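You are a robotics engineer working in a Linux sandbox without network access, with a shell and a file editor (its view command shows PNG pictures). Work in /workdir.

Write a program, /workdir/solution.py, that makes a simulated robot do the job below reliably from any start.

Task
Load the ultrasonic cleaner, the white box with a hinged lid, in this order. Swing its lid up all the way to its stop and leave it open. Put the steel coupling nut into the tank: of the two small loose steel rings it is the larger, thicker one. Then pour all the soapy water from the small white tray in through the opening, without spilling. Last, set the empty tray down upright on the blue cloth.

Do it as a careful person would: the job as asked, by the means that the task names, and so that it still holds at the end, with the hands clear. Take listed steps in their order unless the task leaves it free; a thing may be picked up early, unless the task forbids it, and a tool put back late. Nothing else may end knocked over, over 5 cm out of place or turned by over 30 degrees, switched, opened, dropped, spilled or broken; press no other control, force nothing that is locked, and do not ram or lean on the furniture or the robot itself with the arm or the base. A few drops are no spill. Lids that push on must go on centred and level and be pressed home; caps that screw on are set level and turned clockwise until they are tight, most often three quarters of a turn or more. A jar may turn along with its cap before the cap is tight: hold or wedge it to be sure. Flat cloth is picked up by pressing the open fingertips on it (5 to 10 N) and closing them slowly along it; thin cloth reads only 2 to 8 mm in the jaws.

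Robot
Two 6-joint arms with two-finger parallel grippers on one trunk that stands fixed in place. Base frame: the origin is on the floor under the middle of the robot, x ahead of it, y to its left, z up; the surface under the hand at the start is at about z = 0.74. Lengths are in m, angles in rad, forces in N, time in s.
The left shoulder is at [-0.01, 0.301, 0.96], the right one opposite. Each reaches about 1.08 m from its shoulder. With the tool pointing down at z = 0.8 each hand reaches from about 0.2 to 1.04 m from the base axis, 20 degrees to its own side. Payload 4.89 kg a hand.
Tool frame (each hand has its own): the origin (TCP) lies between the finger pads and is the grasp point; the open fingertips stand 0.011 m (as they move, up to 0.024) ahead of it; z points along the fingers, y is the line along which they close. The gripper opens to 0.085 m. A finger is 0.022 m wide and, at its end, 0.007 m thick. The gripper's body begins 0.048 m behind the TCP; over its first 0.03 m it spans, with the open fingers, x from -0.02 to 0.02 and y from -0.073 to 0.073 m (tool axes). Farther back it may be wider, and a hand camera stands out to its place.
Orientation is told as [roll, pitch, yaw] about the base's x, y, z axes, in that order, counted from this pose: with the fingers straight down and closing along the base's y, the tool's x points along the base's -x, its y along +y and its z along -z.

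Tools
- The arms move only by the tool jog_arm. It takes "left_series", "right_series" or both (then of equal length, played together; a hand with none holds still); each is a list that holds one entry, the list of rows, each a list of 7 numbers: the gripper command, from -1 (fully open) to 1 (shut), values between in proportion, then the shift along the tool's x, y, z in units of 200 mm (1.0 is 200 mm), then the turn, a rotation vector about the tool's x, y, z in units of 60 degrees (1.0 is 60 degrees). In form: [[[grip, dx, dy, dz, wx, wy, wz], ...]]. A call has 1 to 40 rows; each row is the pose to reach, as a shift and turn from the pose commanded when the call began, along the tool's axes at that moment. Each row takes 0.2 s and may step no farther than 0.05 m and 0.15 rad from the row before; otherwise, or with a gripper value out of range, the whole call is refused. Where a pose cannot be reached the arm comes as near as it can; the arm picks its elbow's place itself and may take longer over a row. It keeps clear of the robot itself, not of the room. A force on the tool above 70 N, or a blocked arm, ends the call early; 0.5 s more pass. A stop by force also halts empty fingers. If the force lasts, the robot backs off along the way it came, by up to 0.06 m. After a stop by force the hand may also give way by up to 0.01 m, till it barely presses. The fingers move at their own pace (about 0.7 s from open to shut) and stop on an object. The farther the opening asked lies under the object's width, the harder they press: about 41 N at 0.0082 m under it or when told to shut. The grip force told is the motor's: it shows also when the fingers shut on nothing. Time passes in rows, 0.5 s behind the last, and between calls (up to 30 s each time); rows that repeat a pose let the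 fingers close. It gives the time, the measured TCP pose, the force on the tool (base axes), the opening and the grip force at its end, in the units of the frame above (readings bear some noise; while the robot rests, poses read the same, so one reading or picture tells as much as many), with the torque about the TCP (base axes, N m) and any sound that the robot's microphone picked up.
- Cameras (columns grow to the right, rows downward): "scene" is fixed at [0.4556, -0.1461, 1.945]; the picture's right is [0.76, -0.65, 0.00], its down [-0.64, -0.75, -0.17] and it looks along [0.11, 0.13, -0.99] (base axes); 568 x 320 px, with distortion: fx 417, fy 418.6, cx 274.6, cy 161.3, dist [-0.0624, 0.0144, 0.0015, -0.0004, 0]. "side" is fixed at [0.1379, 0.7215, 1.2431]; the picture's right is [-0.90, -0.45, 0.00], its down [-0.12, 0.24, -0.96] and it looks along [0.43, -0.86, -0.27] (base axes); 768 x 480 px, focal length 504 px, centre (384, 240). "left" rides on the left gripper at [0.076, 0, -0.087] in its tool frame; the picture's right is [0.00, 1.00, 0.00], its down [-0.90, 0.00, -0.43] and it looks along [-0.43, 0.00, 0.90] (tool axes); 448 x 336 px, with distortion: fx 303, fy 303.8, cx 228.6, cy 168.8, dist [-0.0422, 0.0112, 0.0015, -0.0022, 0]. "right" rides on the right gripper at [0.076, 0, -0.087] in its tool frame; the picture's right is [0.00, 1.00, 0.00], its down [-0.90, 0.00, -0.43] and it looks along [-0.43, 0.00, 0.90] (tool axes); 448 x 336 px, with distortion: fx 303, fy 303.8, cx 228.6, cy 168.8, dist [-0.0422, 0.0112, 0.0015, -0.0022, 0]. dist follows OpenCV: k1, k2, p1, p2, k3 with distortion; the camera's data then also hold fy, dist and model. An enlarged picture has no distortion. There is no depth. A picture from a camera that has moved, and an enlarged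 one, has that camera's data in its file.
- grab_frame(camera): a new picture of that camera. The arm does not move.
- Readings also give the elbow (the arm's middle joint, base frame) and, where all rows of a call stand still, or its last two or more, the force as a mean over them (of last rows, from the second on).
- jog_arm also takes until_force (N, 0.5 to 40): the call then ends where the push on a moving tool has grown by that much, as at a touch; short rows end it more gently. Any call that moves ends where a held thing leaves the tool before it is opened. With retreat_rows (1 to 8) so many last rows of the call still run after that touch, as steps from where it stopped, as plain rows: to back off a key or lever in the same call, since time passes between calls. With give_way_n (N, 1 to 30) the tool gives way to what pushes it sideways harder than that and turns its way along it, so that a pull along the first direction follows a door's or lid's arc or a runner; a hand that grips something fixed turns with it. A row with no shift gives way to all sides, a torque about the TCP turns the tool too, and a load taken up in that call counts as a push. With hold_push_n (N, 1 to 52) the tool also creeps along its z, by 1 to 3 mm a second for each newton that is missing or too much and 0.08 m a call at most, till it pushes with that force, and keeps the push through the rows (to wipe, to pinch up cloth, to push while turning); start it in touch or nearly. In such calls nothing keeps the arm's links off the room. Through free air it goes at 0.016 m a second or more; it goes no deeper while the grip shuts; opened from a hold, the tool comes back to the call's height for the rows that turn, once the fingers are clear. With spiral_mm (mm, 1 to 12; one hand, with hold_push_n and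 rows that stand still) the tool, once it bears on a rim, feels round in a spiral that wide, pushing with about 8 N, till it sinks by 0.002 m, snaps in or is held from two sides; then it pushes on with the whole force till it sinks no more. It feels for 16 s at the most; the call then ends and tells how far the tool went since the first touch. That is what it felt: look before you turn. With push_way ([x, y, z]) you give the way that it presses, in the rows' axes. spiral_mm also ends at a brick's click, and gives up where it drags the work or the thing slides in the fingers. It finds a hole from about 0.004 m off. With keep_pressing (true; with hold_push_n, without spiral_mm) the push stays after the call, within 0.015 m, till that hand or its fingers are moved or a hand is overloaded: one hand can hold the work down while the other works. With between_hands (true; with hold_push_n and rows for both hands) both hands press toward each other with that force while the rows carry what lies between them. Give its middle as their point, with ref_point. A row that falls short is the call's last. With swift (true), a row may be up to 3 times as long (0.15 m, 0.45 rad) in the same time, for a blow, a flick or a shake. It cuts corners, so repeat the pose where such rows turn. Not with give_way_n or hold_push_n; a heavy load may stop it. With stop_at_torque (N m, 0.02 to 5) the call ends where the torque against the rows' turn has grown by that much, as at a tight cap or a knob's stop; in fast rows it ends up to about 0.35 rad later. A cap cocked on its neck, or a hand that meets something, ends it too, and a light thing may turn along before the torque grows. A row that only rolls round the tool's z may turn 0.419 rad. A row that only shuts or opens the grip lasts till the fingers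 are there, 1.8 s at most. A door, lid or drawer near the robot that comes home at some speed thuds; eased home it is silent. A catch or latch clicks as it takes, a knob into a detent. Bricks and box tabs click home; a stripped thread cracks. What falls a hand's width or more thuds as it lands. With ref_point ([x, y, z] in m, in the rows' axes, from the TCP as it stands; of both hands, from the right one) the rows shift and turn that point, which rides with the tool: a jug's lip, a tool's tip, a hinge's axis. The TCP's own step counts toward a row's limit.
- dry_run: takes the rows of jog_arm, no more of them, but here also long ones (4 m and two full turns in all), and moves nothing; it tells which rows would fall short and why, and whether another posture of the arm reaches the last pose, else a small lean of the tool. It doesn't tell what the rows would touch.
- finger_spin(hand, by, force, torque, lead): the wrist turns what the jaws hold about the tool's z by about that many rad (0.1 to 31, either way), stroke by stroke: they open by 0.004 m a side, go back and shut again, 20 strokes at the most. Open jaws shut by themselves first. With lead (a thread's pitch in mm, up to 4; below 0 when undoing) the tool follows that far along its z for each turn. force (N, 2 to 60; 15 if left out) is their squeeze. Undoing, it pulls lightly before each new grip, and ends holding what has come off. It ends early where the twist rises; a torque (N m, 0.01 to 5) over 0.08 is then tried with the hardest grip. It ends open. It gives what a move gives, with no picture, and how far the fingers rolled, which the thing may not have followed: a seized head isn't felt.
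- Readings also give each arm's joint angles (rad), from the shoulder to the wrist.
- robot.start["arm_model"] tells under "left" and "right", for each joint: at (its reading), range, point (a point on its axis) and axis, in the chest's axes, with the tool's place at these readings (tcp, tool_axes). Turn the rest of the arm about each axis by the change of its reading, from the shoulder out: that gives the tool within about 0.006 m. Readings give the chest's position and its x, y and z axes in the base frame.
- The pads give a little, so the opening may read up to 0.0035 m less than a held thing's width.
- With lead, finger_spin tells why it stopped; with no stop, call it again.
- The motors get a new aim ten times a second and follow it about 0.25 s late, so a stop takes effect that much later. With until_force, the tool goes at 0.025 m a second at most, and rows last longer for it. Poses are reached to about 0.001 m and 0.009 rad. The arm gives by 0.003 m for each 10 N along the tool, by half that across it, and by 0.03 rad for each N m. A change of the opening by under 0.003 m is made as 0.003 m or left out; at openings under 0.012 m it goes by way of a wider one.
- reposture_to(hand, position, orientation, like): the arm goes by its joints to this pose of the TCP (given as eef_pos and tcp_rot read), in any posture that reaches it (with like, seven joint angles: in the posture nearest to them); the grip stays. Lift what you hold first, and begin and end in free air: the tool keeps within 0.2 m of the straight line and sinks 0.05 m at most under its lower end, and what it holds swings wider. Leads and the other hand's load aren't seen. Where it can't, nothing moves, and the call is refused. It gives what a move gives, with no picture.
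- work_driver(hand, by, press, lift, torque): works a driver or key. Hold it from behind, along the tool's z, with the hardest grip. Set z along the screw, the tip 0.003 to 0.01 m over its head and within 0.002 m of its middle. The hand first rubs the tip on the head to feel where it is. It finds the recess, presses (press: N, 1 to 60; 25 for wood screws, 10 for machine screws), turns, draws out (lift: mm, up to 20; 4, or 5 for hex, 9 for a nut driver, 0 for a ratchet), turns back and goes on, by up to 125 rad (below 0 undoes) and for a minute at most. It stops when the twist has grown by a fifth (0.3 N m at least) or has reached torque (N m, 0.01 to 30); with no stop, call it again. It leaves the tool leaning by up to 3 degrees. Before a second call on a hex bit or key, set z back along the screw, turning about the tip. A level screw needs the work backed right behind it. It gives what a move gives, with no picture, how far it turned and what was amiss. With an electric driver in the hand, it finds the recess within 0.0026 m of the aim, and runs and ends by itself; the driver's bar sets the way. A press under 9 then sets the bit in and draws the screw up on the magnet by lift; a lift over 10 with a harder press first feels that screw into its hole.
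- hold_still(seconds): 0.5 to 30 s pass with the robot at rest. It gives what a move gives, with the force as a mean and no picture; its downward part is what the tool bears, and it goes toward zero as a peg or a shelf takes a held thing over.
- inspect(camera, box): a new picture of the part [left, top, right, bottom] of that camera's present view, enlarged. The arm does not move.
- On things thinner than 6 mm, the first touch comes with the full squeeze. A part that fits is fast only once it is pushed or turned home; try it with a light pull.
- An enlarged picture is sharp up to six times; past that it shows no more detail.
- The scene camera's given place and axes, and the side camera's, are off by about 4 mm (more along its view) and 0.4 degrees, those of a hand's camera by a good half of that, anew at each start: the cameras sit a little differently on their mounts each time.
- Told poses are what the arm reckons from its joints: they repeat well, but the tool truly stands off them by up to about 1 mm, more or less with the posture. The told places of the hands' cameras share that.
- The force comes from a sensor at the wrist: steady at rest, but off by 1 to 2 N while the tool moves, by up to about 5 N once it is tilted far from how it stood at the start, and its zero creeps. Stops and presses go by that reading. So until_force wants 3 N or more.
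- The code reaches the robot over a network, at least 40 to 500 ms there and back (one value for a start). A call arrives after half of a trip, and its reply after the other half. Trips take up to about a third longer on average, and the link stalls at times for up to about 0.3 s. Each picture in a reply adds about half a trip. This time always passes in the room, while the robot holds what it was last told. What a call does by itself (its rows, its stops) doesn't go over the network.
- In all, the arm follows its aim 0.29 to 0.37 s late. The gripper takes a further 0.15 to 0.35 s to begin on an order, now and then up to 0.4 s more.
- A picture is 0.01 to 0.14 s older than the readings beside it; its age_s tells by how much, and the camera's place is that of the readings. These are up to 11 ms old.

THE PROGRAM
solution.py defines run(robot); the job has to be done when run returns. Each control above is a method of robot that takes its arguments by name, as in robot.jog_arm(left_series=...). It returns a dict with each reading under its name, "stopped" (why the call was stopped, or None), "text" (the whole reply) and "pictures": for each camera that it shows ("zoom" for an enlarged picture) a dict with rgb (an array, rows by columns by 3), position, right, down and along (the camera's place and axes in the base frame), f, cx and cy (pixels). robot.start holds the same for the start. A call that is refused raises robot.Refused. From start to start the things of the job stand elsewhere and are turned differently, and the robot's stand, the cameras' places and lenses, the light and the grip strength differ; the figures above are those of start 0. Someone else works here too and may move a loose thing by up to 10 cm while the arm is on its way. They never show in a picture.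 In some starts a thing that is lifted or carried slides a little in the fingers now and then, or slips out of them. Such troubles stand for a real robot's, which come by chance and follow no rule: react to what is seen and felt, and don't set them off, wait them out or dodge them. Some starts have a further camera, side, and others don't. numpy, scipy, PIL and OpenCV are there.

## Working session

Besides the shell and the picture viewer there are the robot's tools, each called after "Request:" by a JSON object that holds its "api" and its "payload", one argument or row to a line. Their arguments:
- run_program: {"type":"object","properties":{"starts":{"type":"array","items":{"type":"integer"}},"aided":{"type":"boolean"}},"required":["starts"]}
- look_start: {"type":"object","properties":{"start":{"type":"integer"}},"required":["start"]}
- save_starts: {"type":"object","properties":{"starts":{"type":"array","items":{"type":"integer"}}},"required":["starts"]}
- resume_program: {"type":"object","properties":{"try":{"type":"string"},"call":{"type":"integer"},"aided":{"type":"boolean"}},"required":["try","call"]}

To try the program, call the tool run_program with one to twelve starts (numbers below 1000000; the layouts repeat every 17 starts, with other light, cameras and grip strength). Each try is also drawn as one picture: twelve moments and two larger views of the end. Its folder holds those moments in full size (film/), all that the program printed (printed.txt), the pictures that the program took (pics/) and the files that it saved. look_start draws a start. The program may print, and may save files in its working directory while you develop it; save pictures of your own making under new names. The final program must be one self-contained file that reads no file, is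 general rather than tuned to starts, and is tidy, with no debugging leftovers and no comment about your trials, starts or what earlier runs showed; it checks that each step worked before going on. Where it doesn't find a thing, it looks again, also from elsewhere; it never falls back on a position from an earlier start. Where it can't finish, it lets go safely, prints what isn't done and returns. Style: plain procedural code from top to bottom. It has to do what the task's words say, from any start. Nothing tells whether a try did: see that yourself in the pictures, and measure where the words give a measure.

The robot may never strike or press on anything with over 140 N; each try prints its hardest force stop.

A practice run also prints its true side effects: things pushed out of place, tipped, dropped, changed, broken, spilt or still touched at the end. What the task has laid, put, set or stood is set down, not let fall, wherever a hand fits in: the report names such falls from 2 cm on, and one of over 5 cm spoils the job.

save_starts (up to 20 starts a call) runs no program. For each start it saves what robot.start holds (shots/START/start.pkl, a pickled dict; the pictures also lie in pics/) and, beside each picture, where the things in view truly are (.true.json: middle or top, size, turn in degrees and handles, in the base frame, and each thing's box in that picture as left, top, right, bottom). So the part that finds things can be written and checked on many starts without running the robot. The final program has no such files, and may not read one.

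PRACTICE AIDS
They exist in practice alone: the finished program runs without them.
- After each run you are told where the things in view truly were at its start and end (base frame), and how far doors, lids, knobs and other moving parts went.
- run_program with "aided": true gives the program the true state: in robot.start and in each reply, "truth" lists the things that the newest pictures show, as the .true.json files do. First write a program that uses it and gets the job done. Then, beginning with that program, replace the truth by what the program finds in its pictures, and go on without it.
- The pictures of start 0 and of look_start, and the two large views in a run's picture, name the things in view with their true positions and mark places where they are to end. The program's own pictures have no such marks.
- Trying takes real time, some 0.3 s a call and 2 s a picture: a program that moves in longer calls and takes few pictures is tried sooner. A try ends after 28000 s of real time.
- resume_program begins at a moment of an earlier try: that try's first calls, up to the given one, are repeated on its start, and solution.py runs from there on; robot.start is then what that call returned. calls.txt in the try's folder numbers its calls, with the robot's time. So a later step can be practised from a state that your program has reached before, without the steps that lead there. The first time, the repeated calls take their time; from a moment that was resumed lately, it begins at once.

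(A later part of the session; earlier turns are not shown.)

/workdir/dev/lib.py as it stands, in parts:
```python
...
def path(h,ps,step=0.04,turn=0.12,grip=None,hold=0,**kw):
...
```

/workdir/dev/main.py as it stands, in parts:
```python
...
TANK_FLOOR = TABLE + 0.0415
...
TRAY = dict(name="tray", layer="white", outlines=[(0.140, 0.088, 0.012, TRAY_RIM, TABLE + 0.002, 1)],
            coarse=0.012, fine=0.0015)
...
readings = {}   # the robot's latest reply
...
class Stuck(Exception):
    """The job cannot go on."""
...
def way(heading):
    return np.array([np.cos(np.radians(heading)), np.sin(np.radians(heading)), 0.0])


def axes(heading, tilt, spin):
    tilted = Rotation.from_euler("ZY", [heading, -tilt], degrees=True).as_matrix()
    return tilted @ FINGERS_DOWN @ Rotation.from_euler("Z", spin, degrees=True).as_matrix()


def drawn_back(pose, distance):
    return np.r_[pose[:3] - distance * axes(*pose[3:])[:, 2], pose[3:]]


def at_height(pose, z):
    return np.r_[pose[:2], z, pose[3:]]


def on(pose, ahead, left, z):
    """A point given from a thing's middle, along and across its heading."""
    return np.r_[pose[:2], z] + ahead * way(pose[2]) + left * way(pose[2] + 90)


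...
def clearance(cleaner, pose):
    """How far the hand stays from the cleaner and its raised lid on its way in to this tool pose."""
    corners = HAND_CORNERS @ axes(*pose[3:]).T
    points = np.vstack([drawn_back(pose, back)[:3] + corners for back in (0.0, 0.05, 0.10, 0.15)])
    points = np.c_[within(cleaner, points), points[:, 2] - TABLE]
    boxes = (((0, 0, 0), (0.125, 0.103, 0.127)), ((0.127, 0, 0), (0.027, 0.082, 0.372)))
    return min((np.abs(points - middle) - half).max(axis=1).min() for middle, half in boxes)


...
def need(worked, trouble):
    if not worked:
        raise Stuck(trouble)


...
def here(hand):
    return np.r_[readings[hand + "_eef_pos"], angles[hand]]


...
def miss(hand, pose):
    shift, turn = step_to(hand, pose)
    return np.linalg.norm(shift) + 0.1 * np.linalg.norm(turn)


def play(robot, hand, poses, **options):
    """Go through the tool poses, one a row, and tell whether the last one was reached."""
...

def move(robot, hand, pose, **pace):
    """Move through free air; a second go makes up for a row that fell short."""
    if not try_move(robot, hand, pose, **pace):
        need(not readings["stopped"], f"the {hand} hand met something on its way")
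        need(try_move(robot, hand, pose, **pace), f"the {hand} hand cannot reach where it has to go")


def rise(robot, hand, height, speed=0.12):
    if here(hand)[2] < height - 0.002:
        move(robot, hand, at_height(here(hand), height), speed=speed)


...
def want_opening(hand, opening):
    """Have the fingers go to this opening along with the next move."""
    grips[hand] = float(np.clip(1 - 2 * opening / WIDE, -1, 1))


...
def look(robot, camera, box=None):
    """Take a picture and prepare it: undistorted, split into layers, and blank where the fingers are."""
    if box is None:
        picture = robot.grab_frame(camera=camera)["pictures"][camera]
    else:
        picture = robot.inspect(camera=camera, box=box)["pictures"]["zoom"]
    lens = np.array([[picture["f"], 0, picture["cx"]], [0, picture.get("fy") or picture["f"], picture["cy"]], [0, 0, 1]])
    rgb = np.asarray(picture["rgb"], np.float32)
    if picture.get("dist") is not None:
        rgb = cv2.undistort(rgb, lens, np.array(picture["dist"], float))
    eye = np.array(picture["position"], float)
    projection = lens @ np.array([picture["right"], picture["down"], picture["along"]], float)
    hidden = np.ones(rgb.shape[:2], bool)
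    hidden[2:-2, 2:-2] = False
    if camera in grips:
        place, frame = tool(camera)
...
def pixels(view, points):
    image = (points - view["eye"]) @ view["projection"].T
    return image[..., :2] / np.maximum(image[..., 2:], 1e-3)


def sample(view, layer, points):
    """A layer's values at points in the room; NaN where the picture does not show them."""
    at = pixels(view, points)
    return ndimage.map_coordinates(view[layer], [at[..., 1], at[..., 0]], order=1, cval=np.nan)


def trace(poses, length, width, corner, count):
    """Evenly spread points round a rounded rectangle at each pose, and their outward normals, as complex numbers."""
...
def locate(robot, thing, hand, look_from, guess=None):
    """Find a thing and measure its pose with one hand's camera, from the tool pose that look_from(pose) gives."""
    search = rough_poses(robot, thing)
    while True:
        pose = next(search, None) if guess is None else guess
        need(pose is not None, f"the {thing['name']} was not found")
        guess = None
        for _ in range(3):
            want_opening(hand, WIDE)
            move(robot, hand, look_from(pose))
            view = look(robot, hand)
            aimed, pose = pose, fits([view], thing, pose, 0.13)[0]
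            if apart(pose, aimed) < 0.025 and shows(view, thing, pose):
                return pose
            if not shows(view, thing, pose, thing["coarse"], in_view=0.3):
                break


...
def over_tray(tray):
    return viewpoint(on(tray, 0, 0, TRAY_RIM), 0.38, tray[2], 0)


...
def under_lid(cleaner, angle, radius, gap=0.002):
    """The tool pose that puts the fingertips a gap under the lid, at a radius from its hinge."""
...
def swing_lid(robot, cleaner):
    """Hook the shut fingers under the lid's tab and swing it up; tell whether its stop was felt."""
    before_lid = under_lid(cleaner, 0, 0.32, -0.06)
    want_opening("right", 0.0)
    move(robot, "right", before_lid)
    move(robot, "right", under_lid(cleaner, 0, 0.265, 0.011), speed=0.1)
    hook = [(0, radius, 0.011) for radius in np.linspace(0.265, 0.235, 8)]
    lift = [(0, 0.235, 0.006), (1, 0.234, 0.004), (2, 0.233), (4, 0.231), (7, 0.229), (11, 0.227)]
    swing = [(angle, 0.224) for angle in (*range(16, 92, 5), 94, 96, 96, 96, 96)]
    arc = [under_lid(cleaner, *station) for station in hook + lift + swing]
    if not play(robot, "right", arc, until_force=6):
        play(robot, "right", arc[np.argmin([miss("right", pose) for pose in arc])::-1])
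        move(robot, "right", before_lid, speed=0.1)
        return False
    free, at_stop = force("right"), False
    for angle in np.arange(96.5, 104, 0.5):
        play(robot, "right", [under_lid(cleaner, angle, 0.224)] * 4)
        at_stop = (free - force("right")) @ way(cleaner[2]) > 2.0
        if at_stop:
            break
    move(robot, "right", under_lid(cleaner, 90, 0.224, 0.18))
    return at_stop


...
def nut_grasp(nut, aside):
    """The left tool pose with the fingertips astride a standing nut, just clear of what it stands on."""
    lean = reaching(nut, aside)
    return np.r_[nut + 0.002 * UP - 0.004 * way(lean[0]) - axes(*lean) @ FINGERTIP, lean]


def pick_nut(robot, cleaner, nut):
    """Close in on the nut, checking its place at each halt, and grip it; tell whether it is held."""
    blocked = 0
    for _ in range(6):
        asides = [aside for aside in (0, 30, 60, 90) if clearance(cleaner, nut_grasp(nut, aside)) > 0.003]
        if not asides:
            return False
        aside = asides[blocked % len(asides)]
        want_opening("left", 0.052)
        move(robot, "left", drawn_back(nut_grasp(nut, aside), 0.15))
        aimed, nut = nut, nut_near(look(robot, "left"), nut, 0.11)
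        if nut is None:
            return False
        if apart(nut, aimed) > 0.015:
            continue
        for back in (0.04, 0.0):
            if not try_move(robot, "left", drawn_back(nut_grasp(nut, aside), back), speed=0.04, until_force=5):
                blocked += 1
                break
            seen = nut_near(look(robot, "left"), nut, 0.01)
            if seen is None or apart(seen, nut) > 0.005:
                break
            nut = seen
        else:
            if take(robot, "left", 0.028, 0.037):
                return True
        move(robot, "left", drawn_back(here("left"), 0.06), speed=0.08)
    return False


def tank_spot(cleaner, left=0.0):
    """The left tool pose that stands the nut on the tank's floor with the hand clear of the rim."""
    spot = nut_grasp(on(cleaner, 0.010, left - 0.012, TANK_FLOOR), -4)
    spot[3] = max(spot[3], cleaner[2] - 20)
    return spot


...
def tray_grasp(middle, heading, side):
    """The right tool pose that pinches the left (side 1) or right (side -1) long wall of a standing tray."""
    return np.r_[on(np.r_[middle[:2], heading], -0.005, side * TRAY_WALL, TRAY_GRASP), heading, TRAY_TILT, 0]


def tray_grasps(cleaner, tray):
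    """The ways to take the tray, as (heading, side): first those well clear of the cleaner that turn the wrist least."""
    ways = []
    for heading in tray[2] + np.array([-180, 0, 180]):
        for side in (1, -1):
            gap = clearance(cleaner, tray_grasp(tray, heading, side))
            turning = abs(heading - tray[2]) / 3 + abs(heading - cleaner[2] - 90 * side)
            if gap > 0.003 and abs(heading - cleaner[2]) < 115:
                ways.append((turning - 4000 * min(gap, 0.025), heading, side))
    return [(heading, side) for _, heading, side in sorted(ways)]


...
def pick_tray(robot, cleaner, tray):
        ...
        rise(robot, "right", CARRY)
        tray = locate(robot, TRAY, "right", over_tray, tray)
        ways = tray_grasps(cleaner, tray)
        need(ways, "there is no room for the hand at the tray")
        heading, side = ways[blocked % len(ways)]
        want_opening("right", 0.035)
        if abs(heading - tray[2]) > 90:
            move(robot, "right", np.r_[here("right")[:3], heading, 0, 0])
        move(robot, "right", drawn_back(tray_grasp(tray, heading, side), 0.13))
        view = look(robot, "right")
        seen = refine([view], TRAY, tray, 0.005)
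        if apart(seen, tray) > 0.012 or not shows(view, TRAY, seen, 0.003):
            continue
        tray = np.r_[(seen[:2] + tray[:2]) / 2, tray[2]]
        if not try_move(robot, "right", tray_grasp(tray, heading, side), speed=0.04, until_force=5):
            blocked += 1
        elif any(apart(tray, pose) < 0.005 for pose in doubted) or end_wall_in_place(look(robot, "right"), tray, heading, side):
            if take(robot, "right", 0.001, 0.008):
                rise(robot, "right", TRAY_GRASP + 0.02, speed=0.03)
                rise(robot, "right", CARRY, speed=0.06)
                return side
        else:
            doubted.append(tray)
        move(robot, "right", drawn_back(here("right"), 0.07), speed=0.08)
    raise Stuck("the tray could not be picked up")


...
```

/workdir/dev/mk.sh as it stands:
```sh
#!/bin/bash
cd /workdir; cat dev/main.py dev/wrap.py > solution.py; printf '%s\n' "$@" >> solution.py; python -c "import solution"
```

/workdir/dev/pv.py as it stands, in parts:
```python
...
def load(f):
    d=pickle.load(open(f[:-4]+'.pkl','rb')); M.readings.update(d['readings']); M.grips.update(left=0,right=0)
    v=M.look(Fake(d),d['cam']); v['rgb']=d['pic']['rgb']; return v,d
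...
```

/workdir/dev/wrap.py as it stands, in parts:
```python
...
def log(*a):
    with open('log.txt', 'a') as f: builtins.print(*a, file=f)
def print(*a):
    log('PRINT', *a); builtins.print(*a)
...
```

```bash
cd /workdir && python - <<'EOF'
s = open('dev/main.py').read()
def rep(a, b):
    global s
    assert s.count(a) == 1, (s.count(a), a)
    s = s.replace(a, b)
rep("on(cleaner, 0.010, left - 0.012, TANK_FLOOR)", "on(cleaner, 0.010, left - 0.014, TANK_FLOOR)")
rep('''    before_lid = under_lid(cleaner, 0, 0.32, -0.06)
    want_opening("right", 0.0)
    move(robot, "right", before_lid)
    move(robot, "right", under_lid(cleaner, 0, 0.265, 0.011), speed=0.1)
    hook = [(0, radius, 0.011) for radius in np.linspace(0.265, 0.235, 8)]
''', '''    hook = [*np.linspace((0, 0.32, -0.06), (0, 0.265, 0.011), 5), *np.linspace((0, 0.26, 0.011), (0, 0.235, 0.011), 7)]
''')
rep('''    if not play(robot, "right", arc, until_force=6):
        play(robot, "right", arc[np.argmin([miss("right", pose) for pose in arc])::-1])
        move(robot, "right", before_lid, speed=0.1)
''', '''    want_opening("right", 0.0)
    move(robot, "right", arc[0])
    if not play(robot, "right", arc, until_force=6):
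        play(robot, "right", arc[np.argmin([miss("right", pose) for pose in arc])::-1])
''')
open('dev/main.py', 'w').write(s)

s = open('dev/wrap.py').read()
s += '''
def fake(tag, v, lo=0.03, hi=0.10, dirs=(0, 360)):
    if tag in FAKE and v is not None:
        FAKE.remove(tag); d = random.uniform(lo, hi) * way(random.uniform(*dirs)); log('FAKE', tag, d[:2]); v = np.array(v); v[:2] += d[:2]
    return v
def hook(name, before=None, after=None):
    f = globals()[name]
    def w(*a, **k):
        if before: a = before(list(a))
        v = f(*a, **k)
        return after(v, a) if after else v
    globals()[name] = w
def arg(i, tag, **k):
    def b(a): a[i] = fake(tag, a[i], **k); return a
    return b
hook('find_nut', after=lambda v, a: fake('nut', v, dirs=(60, 240)))
hook('nut_near', after=lambda v, a: fake('nut_late', v, 0.005, 0.014) if a[2] > 0.1 else v)
hook('locate', after=lambda v, a: fake('tray', v, dirs=(90, 270)) if a[1] is TRAY else v)
hook('swing_lid', before=arg(1, 'lid')); hook('place_nut', before=arg(1, 'tank', dirs=(90, 270))); hook('pour', before=arg(1, 'pour', dirs=(90, 270)))
hook('set_on_cloth', before=arg(1, 'cloth'))
_tm = try_move
def try_move(robot, hand, pose, *a, **k):
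    return _tm(robot, hand, pose, *a, **k)
'''
open('dev/wrap.py', 'w').write(s)
EOF
dev/mk.sh "FAKE += ['lid', 'nut', 'tank', 'tray', 'pour', 'cloth', 'nut_late']"
```

```text
(no output)
```

Request:
{"api": "run_program", "payload": {
  "starts": [1,7,11,12],
  "aided": true
}}

```text
start 1: the program ran to its end; ended at 173 s after 77 calls; force stops 0; side effects: none; picture: runs/018_start1/film.png
truly, at the start (base frame, m): ultrasonic cleaner lid middle [0.762, -0.196, 0.867], turned to -0.0 degrees (shut 0.0, open 100.0); coupling nut middle [0.898, 0.042, 0.748], turned -90.0 degrees; ultrasonic cleaner middle [0.771, -0.194, 0.802], turned -92.0 degrees; soapy water tray middle [0.539, -0.163, 0.761], turned 43.0 degrees; wiping cloth middle [0.417, 0.098, 0.741], its own corners [[0.295, 0.224, 0.741], [0.29, -0.015, 0.741], [0.531, -0.022, 0.741], [0.536, 0.217, 0.741]], 100% lying open
truly, at the end (base frame, m): ultrasonic cleaner lid middle [0.897, -0.2, 0.981], turned to 100.0 degrees (shut 0.0, open 100.0); coupling nut middle [0.781, -0.211, 0.789], turned -107.0 degrees; ultrasonic cleaner middle [0.772, -0.194, 0.802], turned -92.0 degrees; soapy water tray middle [0.539, -0.163, 0.761], turned 43.0 degrees; wiping cloth middle [0.417, 0.098, 0.741], its own corners [[0.295, 0.224, 0.741], [0.29, -0.015, 0.741], [0.531, -0.022, 0.741], [0.536, 0.217, 0.741]], 100% lying open; measuring jug middle [0.64, -0.45, 0.812], turned -70.0 degrees; lab thermometer middle [0.565, 0.1, 0.745], turned -88.0 degrees; ultrasonic cleaner start key middle [0.755, -0.093, 0.815], slid to -0.0 (shut 0.0, open 0.002); water jug middle [0.385, -0.645, 0.845], turned -140.0 degrees
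truly, parts that move: ultrasonic cleaner lid turns from 0 (shut) to 100 (open) degrees: -0 at the start, -0 to 100 on the way, 100 at the end; front organiser lid turns from 0 (shut) to 100 (open) degrees: -0 at the start, -0 to -0 on the way, -0 at the end; lower rod holder bolt turns from 0 (shut) to 360 (open) degrees: 0 at the start, 0 to 0 on the way, 0 at the end; lower rod holder slides from 0 (shut) to 170 (open) mm: 0 at the start, 0 to 0 on the way, 0 at the end; ultrasonic cleaner start key slides from 0 (shut) to 2 (open) mm: -0 at the start, -0 to -0 on the way, -0 at the end; spare valve knob turns from 0 (shut) to 180 (open) degrees: -0 at the start, -0 to -0 on the way, -0 at the end; dewar bail turns from -152 (shut) to 152 (open) degrees: 150.3 at the start, 150.3 to 150.3 on the way, 150.3 at the end; second organiser lid turns from 0 (shut) to 100 (open) degrees: -0 at the start, -0 to -0 on the way, -0 at the end
Stopped, because the right hand cannot reach where it has to go. Not done: pour all the water into the tank; stand the empty tray on the cloth.

start 7: the program ran to its end; ended at 271 s after 118 calls; force stops 0; side effects: none; picture: runs/018_start7/film.png
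truly, at the start (base frame, m): ultrasonic cleaner lid middle [0.812, -0.196, 0.867], turned to -0.0 degrees (shut 0.0, open 100.0); coupling nut middle [0.948, 0.042, 0.748], turned -90.0 degrees; ultrasonic cleaner middle [0.821, -0.194, 0.802], turned -92.0 degrees; soapy water tray middle [0.58, -0.208, 0.761], turned -88.0 degrees; wiping cloth middle [0.467, 0.098, 0.741], its own corners [[0.345, 0.224, 0.741], [0.34, -0.015, 0.741], [0.581, -0.022, 0.741], [0.586, 0.217, 0.741]], 100% lying open
truly, at the end (base frame, m): ultrasonic cleaner lid middle [0.945, -0.199, 0.981], turned to 100.0 degrees (shut 0.0, open 100.0); coupling nut middle [0.829, -0.215, 0.789], turned -107.0 degrees; ultrasonic cleaner middle [0.821, -0.194, 0.802], turned -92.0 degrees; soapy water tray middle [0.472, 0.1, 0.762], turned -10.0 degrees; wiping cloth middle [0.467, 0.098, 0.741], its own corners [[0.345, 0.224, 0.741], [0.34, -0.015, 0.741], [0.581, -0.022, 0.741], [0.586, 0.217, 0.741]], 100% lying open
truly, parts that move: ultrasonic cleaner lid turns from 0 (shut) to 100 (open) degrees: -0 at the start, -0 to 100 on the way, 100 at the end; lower rod holder bolt turns from 0 (shut) to 360 (open) degrees: 0 at the start, 0 to 0 on the way, 0 at the end; lower rod holder slides from 0 (shut) to 170 (open) mm: 0 at the start, 0 to 0 on the way, 0 at the end; ultrasonic cleaner start key slides from 0 (shut) to 2 (open) mm: -0 at the start, -0 to -0 on the way, -0 at the end; upper rod holder bolt turns from 0 (shut) to 360 (open) degrees: 0 at the start, 0 to 0 on the way, 0 at the end; dewar bail turns from -152 (shut) to 152 (open) degrees: 150.3 at the start, 150.3 to 150.3 on the way, 150.3 at the end; front organiser lid turns from 0 (shut) to 100 (open) degrees: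 -0 at the start, -0 to -0 on the way, -0 at the end; second organiser lid turns from 0 (shut) to 100 (open) degrees: -0 at the start, -0 to -0 on the way, -0 at the end
Done: the lid is up, the nut and the water are in the tank, and the tray stands on the cloth.

start 11: the program ran to its end; ended at 297 s after 146 calls; force stops 0; side effects: none; picture: runs/018_start11/film.png
truly, at the start (base frame, m): ultrasonic cleaner lid middle [0.712, -0.246, 0.867], turned to -0.0 degrees (shut 0.0, open 100.0); coupling nut middle [0.848, -0.007, 0.748], turned -90.0 degrees; ultrasonic cleaner middle [0.721, -0.244, 0.802], turned -91.0 degrees; soapy water tray middle [0.528, -0.231, 0.761], turned -86.0 degrees; wiping cloth middle [0.367, 0.048, 0.741], its own corners [[0.244, 0.174, 0.741], [0.24, -0.065, 0.741], [0.481, -0.072, 0.741], [0.486, 0.167, 0.741]], 100% lying open
truly, at the end (base frame, m): ultrasonic cleaner lid middle [0.845, -0.249, 0.981], turned to 100.0 degrees (shut 0.0, open 100.0); coupling nut middle [0.729, -0.26, 0.789], turned -94.0 degrees; ultrasonic cleaner middle [0.721, -0.244, 0.802], turned -91.0 degrees; soapy water tray middle [0.374, 0.049, 0.762], turned -10.0 degrees; wiping cloth middle [0.367, 0.048, 0.741], its own corners [[0.244, 0.174, 0.741], [0.24, -0.065, 0.741], [0.481, -0.072, 0.741], [0.486, 0.167, 0.741]], 100% lying open
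truly, parts that move: ultrasonic cleaner lid turns from 0 (shut) to 100 (open) degrees: -0 at the start, -0 to 100 on the way, 100 at the end; front organiser lid turns from 0 (shut) to 100 (open) degrees: -0 at the start, -0 to -0 on the way, -0 at the end; second organiser lid turns from 0 (shut) to 100 (open) degrees: -0 at the start, -0 to -0 on the way, -0 at the end; lower rod holder bolt turns from 0 (shut) to 360 (open) degrees: 0 at the start, 0 to 0 on the way, 0 at the end; lower rod holder slides from 0 (shut) to 170 (open) mm: 0 at the start, 0 to 0 on the way, 0 at the end; ultrasonic cleaner start key slides from 0 (shut) to 2 (open) mm: -0 at the start, -0 to -0 on the way, -0 at the end; upper rod holder bolt turns from 0 (shut) to 360 (open) degrees: 0 at the start, 0 to 0 on the way, 0 at the end; dewar bail turns from -152 (shut) to 152 (open) degrees: 150.3 at the start, 150.3 to 150.3 on the way, 150.3 at the end
The tray slipped out of the fingers; looking for it.
Done: the lid is up, the nut and the water are in the tank, and the tray stands on the cloth.

start 12: the program ran to its end; ended at 312 s after 132 calls; force stops 0; side effects: none; picture: runs/018_start12/film.png
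truly, at the start (base frame, m): ultrasonic cleaner lid middle [0.812, -0.196, 0.867], turned to -0.0 degrees (shut 0.0, open 100.0); coupling nut middle [0.948, 0.042, 0.748], turned -90.0 degrees; ultrasonic cleaner middle [0.821, -0.194, 0.802], turned -92.0 degrees; soapy water tray middle [0.61, -0.224, 0.761], turned -96.0 degrees; wiping cloth middle [0.467, 0.098, 0.741], its own corners [[0.345, 0.224, 0.741], [0.34, -0.015, 0.741], [0.581, -0.022, 0.741], [0.586, 0.217, 0.741]], 100% lying open
truly, at the end (base frame, m): ultrasonic cleaner lid middle [0.945, -0.199, 0.981], turned to 100.0 degrees (shut 0.0, open 100.0); coupling nut middle [0.826, -0.209, 0.789], turned -107.0 degrees; ultrasonic cleaner middle [0.821, -0.194, 0.802], turned -91.0 degrees; soapy water tray middle [0.467, 0.105, 0.762], turned -120.0 degrees; wiping cloth middle [0.467, 0.098, 0.741], its own corners [[0.345, 0.224, 0.741], [0.34, -0.015, 0.741], [0.581, -0.022, 0.741], [0.586, 0.217, 0.741]], 100% lying open
truly, parts that move: ultrasonic cleaner lid turns from 0 (shut) to 100 (open) degrees: -0 at the start, -0 to 100 on the way, 100 at the end; lower rod holder bolt turns from 0 (shut) to 360 (open) degrees: 0 at the start, 0 to 0 on the way, 0 at the end; lower rod holder slides from 0 (shut) to 170 (open) mm: 0 at the start, 0 to 0 on the way, 0 at the end; ultrasonic cleaner start key slides from 0 (shut) to 2 (open) mm: -0 at the start, -0 to -0 on the way, -0 at the end; upper rod holder bolt turns from 0 (shut) to 360 (open) degrees: 0 at the start, 0 to 0 on the way, 0 at the end; tube furnace upper latch turns from 0 (shut) to 100 (open) degrees: 14 at the start, 14 to 14 on the way, 14 at the end; dewar bail turns from -152 (shut) to 152 (open) degrees: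 150.3 at the start, 150.3 to 150.3 on the way, 150.3 at the end; front organiser lid turns from 0 (shut) to 100 (open) degrees: -0 at the start, -0 to -0 on the way, -0 at the end
Done: the lid is up, the nut and the water are in the tank, and the tray stands on the cloth.
```

```bash
cd /workdir && grep -v "^PIC" runs/018_start1/log.txt | sed -n '/FAKE tray/,$p' | cut -c1-230; echo; grep -v "^PIC" runs/018_start11/log.txt | sed -n '/TRAY_GRASPS/,$p' | grep -vE "^FITS|^SHOWS cloth" | cut -c1-170 | awk '/TAKE True/{f=1} f' | head -48
```

```text
FAKE tray [-0.074 -0.028]
TRAY_GRASPS [[43.  1.]
 [43. -1.]]
  right t 168.6 pick_tray<empty_tray 10 [0.3825, -0.2144, 0.8877] F [0.3, -0.5, 1.1] o 0.0352 0.1 q [-0.09 -0.23  2.78  2.98  1.15 -0.74] 
TEXT right hand out of reach, approached as far as the arm can: row 10 (row 10: the arm would meet the robot's body; short by 0.007 m and 0.017 rad)
  right t 169.8 pick_tray<empty_tray 1 [0.3825, -0.2144, 0.8876] F [0.5, -0.7, 0.9] o 0.0352 0.0 q [-0.09 -0.23  2.78  2.98  1.15 -0.74] 
TEXT right hand out of reach, approached as far as the arm can: row 1 (row 1: the arm would meet the robot's body; short by 0.008 m and 0.017 rad)
  left t 171.0 let_go 1 [0.342, 0.4537, 1.2153] F [-0.5, 0.8, -0.5] o 0.0851 0.0 q [-0.98 -0.49  1.73  0.88  1.23 -2.41] 
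  right t 172.4 let_go 18 [0.3825, -0.2144, 0.8876] F [0.4, -0.5, 0.5] o 0.0352 0.0 q [-0.09 -0.23  2.78  2.98  1.15 -0.74] 
TEXT right hand out of reach, approached as far as the arm can: row 2 (row 2: the arm would meet the robot's body; short by 0.003 m and 0.017 rad)
PRINT Stopped, because the right hand cannot reach where it has to go. Not done: pour all the water into the tank; stand the empty tray on the cloth.

TAKE True
  right t 207.7 rise<pick_tray 6 [0.483, -0.2266, 0.794] F [1.6, -1.8, -0.5] o 0.0028 16.9 q [0.42 0.47 2.07 2.31 2.14 1.98] 
  right t 209.8 rise<pick_tray 19 [0.4832, -0.2261, 0.8418] F [0.7, -2.1, -0.6] o 0.0 16.2 q [0.42 0.37 2.04 2.18 2.14 1.98] STOP stopped in row 8 (right hand): the held 
PRINT The tray slipped out of the fingers; looking for it.
  right t 213.2 rise<empty_tray 14 [0.4829, -0.226, 1.0495] F [1.8, -2.5, -0.1] o 0.0 16.2 q [0.42 0.09 1.77 1.63 2.14 1.98] 
SHOWS tray True band 0.012 view 1.00/0.50 good 0.92 pose [  0.533  -0.23  -86.067] off [6.1 0.9]
  right t 216.7 locate<pick_tray 7 [0.5319, -0.2116, 1.0636] F [0.1, 1.1, 0.2] o 0.0851 0.1 q [0.15 0.04 1.74 1.77 1.57 1.66] 
SHOWS tray True band 0.000 view 1.00/0.60 good 1.00 pose [  0.525  -0.229 -86.523] off [-1.6  1.8]
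TRAY_GRASPS [[-87.  -1.]
 [ 93.   1.]]
  right t 219.2 pick_tray<empty_tray 8 [0.4784, -0.1512, 0.8814] F [1.2, -2.8, -0.2] o 0.0353 0.0 q [0.55 0.38 1.86 1.93 2.1  2.14] 
SHOWS tray True band 0.003 view 0.90/0.60 good 0.84 pose [  0.525  -0.233 -86.523] off [-1.7 -2.3]
  right t 226.3 pick_tray<empty_tray 26 [0.4824, -0.2284, 0.775] F [1.6, -2.0, 0.2] o 0.0353 0.0 q [0.42 0.51 2.08 2.35 2.13 1.99] 
END_WALL_IN_PLACE True
  right t 227.7 take<pick_tray 3 [0.4824, -0.2283, 0.7751] F [2.8, -2.9, 1.0] o 0.0028 16.8 q [0.42 0.52 2.07 2.34 2.14 2.01] 
TAKE True
  right t 229.6 rise<pick_tray 6 [0.4818, -0.229, 0.7951] F [3.2, -3.4, -2.1] o 0.0028 16.7 q [0.42 0.47 2.07 2.3  2.13 1.99] 
  right t 234.1 rise<pick_tray 19 [0.4822, -0.2287, 0.9325] F [2.5, -3.0, -2.1] o 0.0028 16.4 q [0.42 0.22 1.96 1.93 2.14 2.  ] 
FAKE pour [-0.051  0.017]
  right t 239.0 carry_over<pour 21 [0.6236, -0.1482, 0.9327] F [1.5, -3.4, -1.6] o 0.0028 16.6 q [0.44 0.57 1.42 1.7  2.12 2.08] 
INHAND soapy water tray [ 4.9 43.4 15.7] -90.0 1
INHAND soapy water tray [ 4.9 43.4 15.7] -90.0 1
INHAND soapy water tray [ 4.9 43.4 15.7] -90.0 1
  right t 242.6 carry_over<pour 11 [0.6865, -0.1535, 0.9333] F [2.4, -2.8, -1.8] o 0.0028 16.5 q [0.39 0.68 1.23 1.65 2.12 2.05] 
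INHAND soapy water tray [ 5.2 43.5 16.3] -91.0 1
INHAND soapy water tray [ 5.2 43.5 16.3] -91.0 1
INHAND soapy water tray [ 5.2 43.5 16.3] -91.0 1
  right t 249.1 pour<empty_tray 25 [0.6858, -0.1633, 0.9378] F [1.3, 1.2, -1.1] o 0.0028 16.6 q [0.19 0.5  1.48 1.97 1.57 1.76] 
  right t 254.8 pour<empty_tray 25 [0.6848, -0.1963, 0.9578] F [-0.4, 4.1, 0.4] o 0.0031 16.6 q [-0.08  0.41  1.66  2.02  0.97  1.48] 
  right t 262.6 pour<empty_tray 36 [0.6858, -0.2405, 0.964] F [-0.1, 6.6, 0.7] o 0.0028 16.6 q [-0.29  0.52  1.66  1.52  0.45  0.86] 
  right t 268.5 pour<empty_tray 26 [0.6852, -0.1543, 0.933] F [1.9, -3.6, -0.2] o 0.0028 16.1 q [0.39 0.68 1.23 1.65 2.13 2.04] 
POUR 1.6
  left t 269.4 locate<empty_tray 1 [0.2889, 0.4063, 1.2144] F [0.3, 0.0, -0.9] o 0.0848 0.1 q [-1.08 -0.66  1.78  0.73  1.26 -2.5 ] 
INHAND soapy water tray [ 1.7 43.  20.7] -90.0 0
FAKE cloth [-0.005 -0.073]
  right t 275.4 carry_over<set_on_cloth 26 [0.3473, -0.0657, 0.9335] F [-0.3, 0.7, -1.3] o 0.0028 16.2 q [0.86 0.05 2.34 2.74 2.08 0.94] 
INHAND soapy water tray [ 2.9 43.3 24.2] -10.0 0
INHAND soapy water tray [ 2.9 43.3 24.2] -10.0 0
INHAND soapy water tray [ 2.9 43.3 24.2] -10.0 0
  right t 278.2 carry_over<set_on_cloth 8 [0.356, 0.0088, 0.9324] F [-0.7, 0.0, -1.2] o 0.0028 16.3 q [0.95 0.2  2.14 2.64 2.11 1.04] 
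INHAND soapy water tray [ 3.9 42.7 24.6] -10.0 0
INHAND soapy water tray [ 3.9 42.7 24.6] -10.0 0
INHAND soapy water tray [ 3.9 42.7 24.6] -10.0 0
  right t 281.4 set_on_cloth<empty_tray 10 [0.3558, 0.0094, 0.81] F [-0.9, 0.6, -1.1] o 0.0028 16.4 q [0.95 0.49 2.21 2.99 2.12 1.05] 
  right t 285.1 lower<set_on_cloth 22 [0.3561, 0.0091, 0.7841] F [-0.4, 0.6, 1.0] o 0.0028 15.8 q [0.95 0.56 2.22 3.07 2.11 1.04] STOP stopped in row 15 (right hand): the
LOWER 0.0091
  right t 286.5 release<set_on_cloth 1 [0.3562, 0.0093, 0.7842] F [-0.4, -0.2, 0.1] o 0.0347 0.0 q [0.95 0.56 2.22 3.06 2.12 1.05] 
  right t 289.6 rise<set_on_cloth 12 [0.3557, 0.0089, 0.9327] F [0.1, 0.8, -0.6] o 0.0347 0.0 q [0.95 0.2  2.14 2.64 2.11 1.04] 
```

```bash
cd /workdir && for s in 1 7 11 12; do echo == $s; grep -E "^FAKE|SWING|LOWER|TAKE|False|STOP|MOVED (ultra|steel)" runs/018_start$s/log.txt | grep -v "lower<" | cut -c1-110 | sed -E 's/ +/ /g' | tr '\n' ';'; echo; done
```

```text
== 1
FAKE lid [0.054 0.057]; right t 18.1 swing_lid<open_lid 39 [0.6255, -0.1349, 0.8736] F [-1.3, -2.1, 0.3] o 0.0 28.2 q [0.39 0.68 2.1;SWING_LID False;SWING_LID True;FAKE nut [0.008 0.037];FAKE nut_late [ 0.004 -0.011];TAKE True;FAKE tank [-0.022 -0.096];LOWER -0.0;FAKE tray [-0.074 -0.028];
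== 7
FAKE lid [0.078 0.003]; right t 16.6 swing_lid<open_lid 39 [0.6846, -0.1869, 0.892] F [3.9, 1.2, 1.9] o 0.0 13.5 q [0.23 0.65 2.1 3;SWING_LID False;SWING_LID True;FAKE nut [-0.007 0.065];FAKE nut_late [0.007 0.002];TAKE True;FAKE tank [-0.026 -0.051];LOWER 0.0001;FAKE tray [-0.049 -0. ];SHOWS tray False band 0.003 view 1.00/0.60 good 0.12 pose [ 0.54 -0.204 -86.866] off [-39.9 4.5];TAKE True;FAKE pour [-0.045 0.054];FAKE cloth [ 0.01 -0.068];LOWER 0.0011;HOLDS_WATER False;
== 11
FAKE lid [-0.032 -0.018];SWING_LID False;SWING_LID True;FAKE nut [0.032 0.07 ];FAKE nut_late [ 0.006 -0.002];TAKE True;FAKE tank [-0.026 0.048];LOWER 0.0008;FAKE tray [-0.029 0.039];SHOWS tray False band 0.003 view 0.90/0.60 good 0.16 pose [ 0.497 -0.195 -87.73 ] off [-30.8 36.1];TAKE True; right t 209.8 rise<pick_tray 19 [0.4832, -0.2261, 0.8418] F [0.7, -2.1, -0.6] o 0.0 16.2 q [0.42 0.37 2.04 2;TAKE True;FAKE pour [-0.051 0.017];FAKE cloth [-0.005 -0.073];LOWER 0.0091;HOLDS_WATER False;
== 12
FAKE lid [-0.073 0.056];SWING_LID False;SWING_LID True;FAKE nut [0.023 0.051];FAKE nut_late [-0.004 0.004];TAKE True;FAKE tank [-0.037 -0.026];LOWER 0.0003;FAKE tray [-0.072 0.004];SHOWS tray False band 0.003 view 0.90/0.60 good 0.09 pose [ 0.543 -0.217 89.332] off [-67.1 6.8];TAKE True;FAKE pour [-0.035 0.035];FAKE cloth [-0.023 0.057];LOWER 0.0197;HOLDS_WATER False;
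```

```bash
cd /workdir && python - <<'EOF'
s = open('dev/main.py').read()
def rep(a, b):
    global s
    assert s.count(a) == 1, (s.count(a), a)
    s = s.replace(a, b)
a = s.index("def move(robot, hand, pose, **pace):"); b = s.index("def rise(")
s = s[:a] + '''def move(robot, hand, pose, slack=0.008, **pace):
    """Move through free air to within some slack of a tool pose; a second go makes up for a row that fell short."""
    for _ in range(2):
        try_move(robot, hand, pose, **pace)
        need(not readings["stopped"], f"the {hand} hand met something on its way")
        if miss(hand, pose) < slack:
            return
    raise Stuck(f"the {hand} hand cannot reach where it has to go")


''' + s[b:]
rep("move(robot, hand, look_from(pose))", "move(robot, hand, look_from(pose), slack=0.08)")
rep('''move(robot, "right", drawn_back(tray_grasp(tray, heading, side), 0.13))''', '''move(robot, "right", drawn_back(tray_grasp(tray, heading, side), 0.13), slack=0.05)''')
rep('''move(robot, "right", drawn_back(here("right"), 0.07), speed=0.08)''', '''move(robot, "right", drawn_back(here("right"), 0.07), slack=0.03, speed=0.08)''')
rep("(0.125, 0.103, 0.127)", "(0.125, 0.103, 0.125)")
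rep("nut_grasp(nut, aside)) > 0.003]", "nut_grasp(nut, aside)) > 0.001]")
rep("if gap > 0.003 and", "if gap > 0.004 and")
open('dev/main.py', 'w').write(s)
EOF
cat > /tmp/k2.py <<'EOF'
import sys; sys.path.insert(0,'/workdir/dev')
import main as M, kin, numpy as np, glob, json, pickle
np.set_printoptions(suppress=True,linewidth=200)
def elbow(poses):
    q=None; prev=np.array([0.45,-0.38,1.24,0,0,0]); out=[]
    for p in poses:
        for s in np.linspace(0,1,5)[1:]:
            x=prev+s*(p-prev); q,e,_=kin.ik('right',x[:3],M.axes(*x[3:]),q)
        out.append(round(q[3],2) if e<0.002 else 9); prev=p
    return out
for cx,dx in ((0.721,-0.24),(0.721,-0.30)):
  for cy,dy in ((-0.246,-0.06),(-0.146,0.06)):
    c=np.array([cx,cy,-1.5]); row=[]
    for yaw in (-80,-60,-30,0,30,60,80):
        t=np.array([cx+dx,cy+dy,yaw]); w=M.tray_grasps(c,t); h,s=w[0]; g=M.tray_grasp(t,h,s)
        row.append('%d/%d %s'%(h,s,' '.join('%.2f'%x for x in elbow([M.over_tray(t),M.drawn_back(g,0.13),g,M.at_height(g,M.CARRY)])[1:])))
    print(t[:2],' | '.join(row))
c=np.array([0.771,-0.196,-1.5])
for yaw in range(-85,90,10):
    half=0.07*abs(np.cos(np.radians(yaw)))+0.044*abs(np.sin(np.radians(yaw)))
    print(yaw,[ (len(w:=M.tray_grasps(c,t:=np.array([0.771-0.124-0.015-half,-0.196+dy,yaw]))), round(M.clearance(c,M.tray_grasp(t,*w[0])),3) if w else None) for dy in (-0.06,0,0.06)], end=' ')
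print()
v=[]
for f in glob.glob('runs/01[2-8]*/p*.pkl'):
    d=pickle.load(open(f,'rb'))
    if d['by']=='empty_tray': v.append(f)
print(len(v)); open('/tmp/emp.txt','w').write('\n'.join(v))
EOF
python /tmp/k2.py | sed 's/np.float64//g'; cat dev/pv.py
```

```text
[ 0.481 -0.306] -80/-1 2.18 2.36 2.23 | -60/-1 2.41 2.50 2.40 | -30/-1 2.72 2.65 2.58 | 0/1 2.78 2.62 2.56 | 30/1 9.00 2.74 2.64 | 60/1 2.66 2.70 2.54 | 80/1 2.45 2.57 2.40
[ 0.481 -0.086] -80/-1 1.65 1.89 1.77 | -60/-1 1.89 2.06 1.95 | -30/-1 2.25 2.28 2.20 | 0/1 2.33 2.23 2.18 | 30/1 2.57 2.38 2.33 | 60/1 2.61 2.45 2.39 | 80/1 2.49 2.43 2.33
[ 0.421 -0.306] -80/-1 2.29 2.49 2.34 | -60/-1 2.50 2.64 2.50 | -30/-1 2.83 2.80 2.70 | 0/1 9.00 2.77 2.68 | 30/1 9.00 9.00 2.76 | 60/1 2.74 9.00 2.64 | 80/1 2.57 2.73 2.51
[ 0.421 -0.086] -80/-1 1.73 1.99 1.86 | -60/-1 1.96 2.15 2.03 | -30/-1 2.31 2.37 2.28 | 0/1 2.40 2.32 2.27 | 30/1 2.66 2.49 2.43 | 60/1 2.74 2.58 2.50 | 80/1 2.63 2.57 2.46
-85 [(2, (0.038)), (2, (0.039)), (2, (0.041))] -75 [(2, (0.054)), (2, (0.056)), (2, (0.057))] -65 [(1, (0.069)), (1, (0.07)), (1, (0.072))] -55 [(2, (0.08)), (2, (0.082)), (2, (0.083))] -45 [(2, (0.082)), (2, (0.083)), (2, (0.085))] -35 [(2, (0.081)), (2, (0.083)), (2, (0.085))] -25 [(2, (0.079)), (2, (0.081)), (2, (0.082))] -15 [(2, (0.075)), (2, (0.076)), (2, (0.078))] -5 [(2, (0.068)), (2, (0.07)), (2, (0.071))] 5 [(2, (0.069)), (2, (0.07)), (2, (0.072))] 15 [(2, (0.075)), (2, (0.077)), (2, (0.078))] 25 [(2, (0.08)), (2, (0.081)), (2, (0.083))] 35 [(2, (0.082)), (2, (0.084)), (2, (0.085))] 45 [(2, (0.083)), (2, (0.084)), (2, (0.086))] 55 [(2, (0.08)), (2, (0.081)), (2, (0.083))] 65 [(2, (0.067)), (2, (0.068)), (2, (0.07))] 75 [(2, (0.052)), (2, (0.054)), (2, (0.055))] 85 [(2, (0.036)), (2, (0.038)), (2, (0.04))] 
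32
import sys,pickle,numpy as np,cv2,importlib.util
sys.path.insert(0,'/workdir/dev')
import main as M
np.set_printoptions(suppress=True,precision=3,linewidth=200)
class Fake:
    def __init__(s,d): s.d=d
    def grab_frame(s,camera): return {'pictures':{camera:s.d['pic']}}
def load(f):
    d=pickle.load(open(f[:-4]+'.pkl','rb')); M.readings.update(d['readings']); M.grips.update(left=0,right=0)
    v=M.look(Fake(d),d['cam']); v['rgb']=d['pic']['rgb']; return v,d
def draw(v,thing,pose,band):
    im=np.nan_to_num(v[thing['layer']]).clip(0,255).astype(np.uint8); im=np.dstack([im]*3).copy()
    c=M.contrasts(v,thing,pose[None],band)[0]; k=0
    for L,W,C,top,foot,sign in thing['outlines']:
        p,n=M.trace(pose[None],L,W,C,48); p,n=p[0],n[0]
        z=np.where(((complex(*v['eye'][:2])-p)*n.conj()).real>0,foot,top)
        for a,b,zz in zip(p,n,z):
            q=M.pixels(v,np.array([[(a-band*b).real,(a-band*b).imag,zz],[(a+band*b).real,(a+band*b).imag,zz]])).clip(-3000,3000).astype(int)
            col=(255,0,0) if np.isnan(c[k]) else (0,255,0) if c[k]>0.15 else (0,0,255); k+=1
            cv2.line(im,tuple(q[0].tolist()),tuple(q[1].tolist()),col,1)
    return im
```

```bash
cd /workdir && cat > /tmp/t.py <<'EOF'
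import sys; sys.path.insert(0,'/workdir/dev')
import pv, main as M, numpy as np, re, glob
def tint(view, tray):
    rim, inside = (M.trace(tray[None], l, w, 0.011, 64)[0][0] for l, w in ((0.137, 0.085), (0.09, 0.045)))
    rim, inside = (np.nanmedian(M.sample(view, "tint", np.c_[p.real, p.imag, np.full(len(p), z)])) for p, z in ((rim, M.TRAY_RIM), (inside, M.TABLE + 0.02)))
    return inside - rim
full=[];emp=[]
for d in sorted(sum([glob.glob('runs/%s*' % p) for p in sys.argv[1:]], [])):
    L=open(d+'/log.txt').read().split('\n'); pic=None; r=[]
    for l in L:
        if l.startswith('PIC'): pic=l.split()[1]
        m=re.match(r'SHOWS tray True band 0.000.*pose \[(.*?)\]',l)
        if m: r.append(tint(pv.load(d+'/'+pic+'.png')[0],np.array(m[1].split(),float)))
    if len(r)>1: full.append(r[0]); emp.append(r[-1])
print(np.sort(full).round(3)); print(np.sort(emp).round(3))
EOF
python /tmp/t.py 012 013 015 018
```

```text
[0.019 0.023 0.027 0.032 0.035 0.039 0.046 0.05  0.05  0.052 0.057 0.057 0.058 0.06  0.061 0.062 0.063 0.064 0.065 0.067 0.068 0.068 0.069 0.075]
[-0.062 -0.059 -0.048 -0.046 -0.043 -0.04  -0.04  -0.036 -0.031 -0.025 -0.022 -0.02  -0.019 -0.019 -0.019 -0.015 -0.014 -0.014 -0.011 -0.007 -0.005 -0.003  0.006  0.023]
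```

```bash
cd /workdir && cat >> /tmp/t.py <<'EOF'
import cv2
rows=[]
for d in sorted(sum([glob.glob('runs/%s*' % p) for p in sys.argv[1:]], [])):
    L=open(d+'/log.txt').read().split('\n'); pic=None; r=[]
    for l in L:
        if l.startswith('PIC'): pic=l.split()[1]
        m=re.match(r'SHOWS tray True band 0.000.*pose \[(.*?)\]',l)
        if m:
            v=pv.load(d+'/'+pic+'.png')[0]; t=np.array(m[1].split(),float); c=M.pixels(v,M.on(t,0,0,0.77)).astype(int)
            r.append((tint(v,t),v['rgb'][c[1]-70:c[1]+70,c[0]-50:c[0]+50]))
    if len(r)>1: rows.append((r[0][0],r[-1][0],r[0][1],r[-1][1],d))
rows.sort(key=lambda r:r[0]-r[1]); rows=rows[:6]+rows[-3:]
print([(round(r[0],3),round(r[1],3),r[4][5:]) for r in rows])
im=np.vstack([np.hstack([r[k] for r in rows]) for k in (2,3)])
cv2.imwrite('/tmp/m.png',cv2.resize(im[:,:,::-1],None,fx=1.5,fy=1.5))
EOF
python /tmp/t.py 012 013 015 018 | tail -1 | sed 's/np.float32//g'
```

```text
[((0.067), (0.023), '015_start5'), ((0.046), (-0.014), '012_start103'), ((0.027), (-0.036), '013_start113'), ((0.058), (-0.005), '013_start116'), ((0.057), (-0.007), '013_start117'), ((0.064), (-0.003), '012_start108'), ((0.068), (-0.022), '013_start114'), ((0.05), (-0.046), '013_start112'), ((0.061), (-0.043), '012_start107')]
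```

View /tmp/m.png

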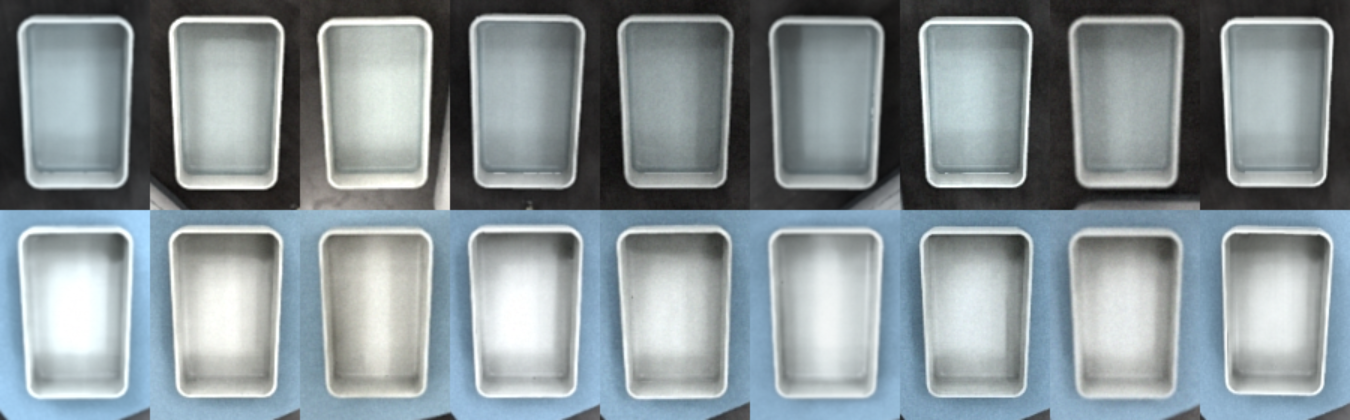

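```bash
cd /workdir && sed -i 's/    return inside - rim/    return inside/' /tmp/t.py && sed -i 's/^print(np.sort(full).*/print(np.sort(np.array(full)-emp).round(3))/' /tmp/t.py && python /tmp/t.py 012 013 014 015 016 018 | head -2 | cut -c1-400
```

```text
[0.047 0.047 0.047 0.047 0.049 0.05  0.05  0.05  0.051 0.051 0.052 0.052 0.052 0.052 0.052 0.053 0.053 0.053 0.053 0.054 0.054 0.054 0.054 0.054 0.054 0.055 0.055 0.055 0.056 0.056 0.057 0.059]
[(np.float32(-0.036), np.float32(-0.082), '012_start105'), (np.float32(0.022), np.float32(-0.024), '013_start113'), (np.float32(-0.034), np.float32(-0.081), '016_start105'), (np.float32(-0.027), np.float32(-0.074), '018_start7'), (np.float32(0.055), np.float32(0.007), '013_start112'), (np.float32(0.017), np.float32(-0.033), '016_start10'), (np.float32(0.117), np.float32(0.061), '013_start115'), (n
```

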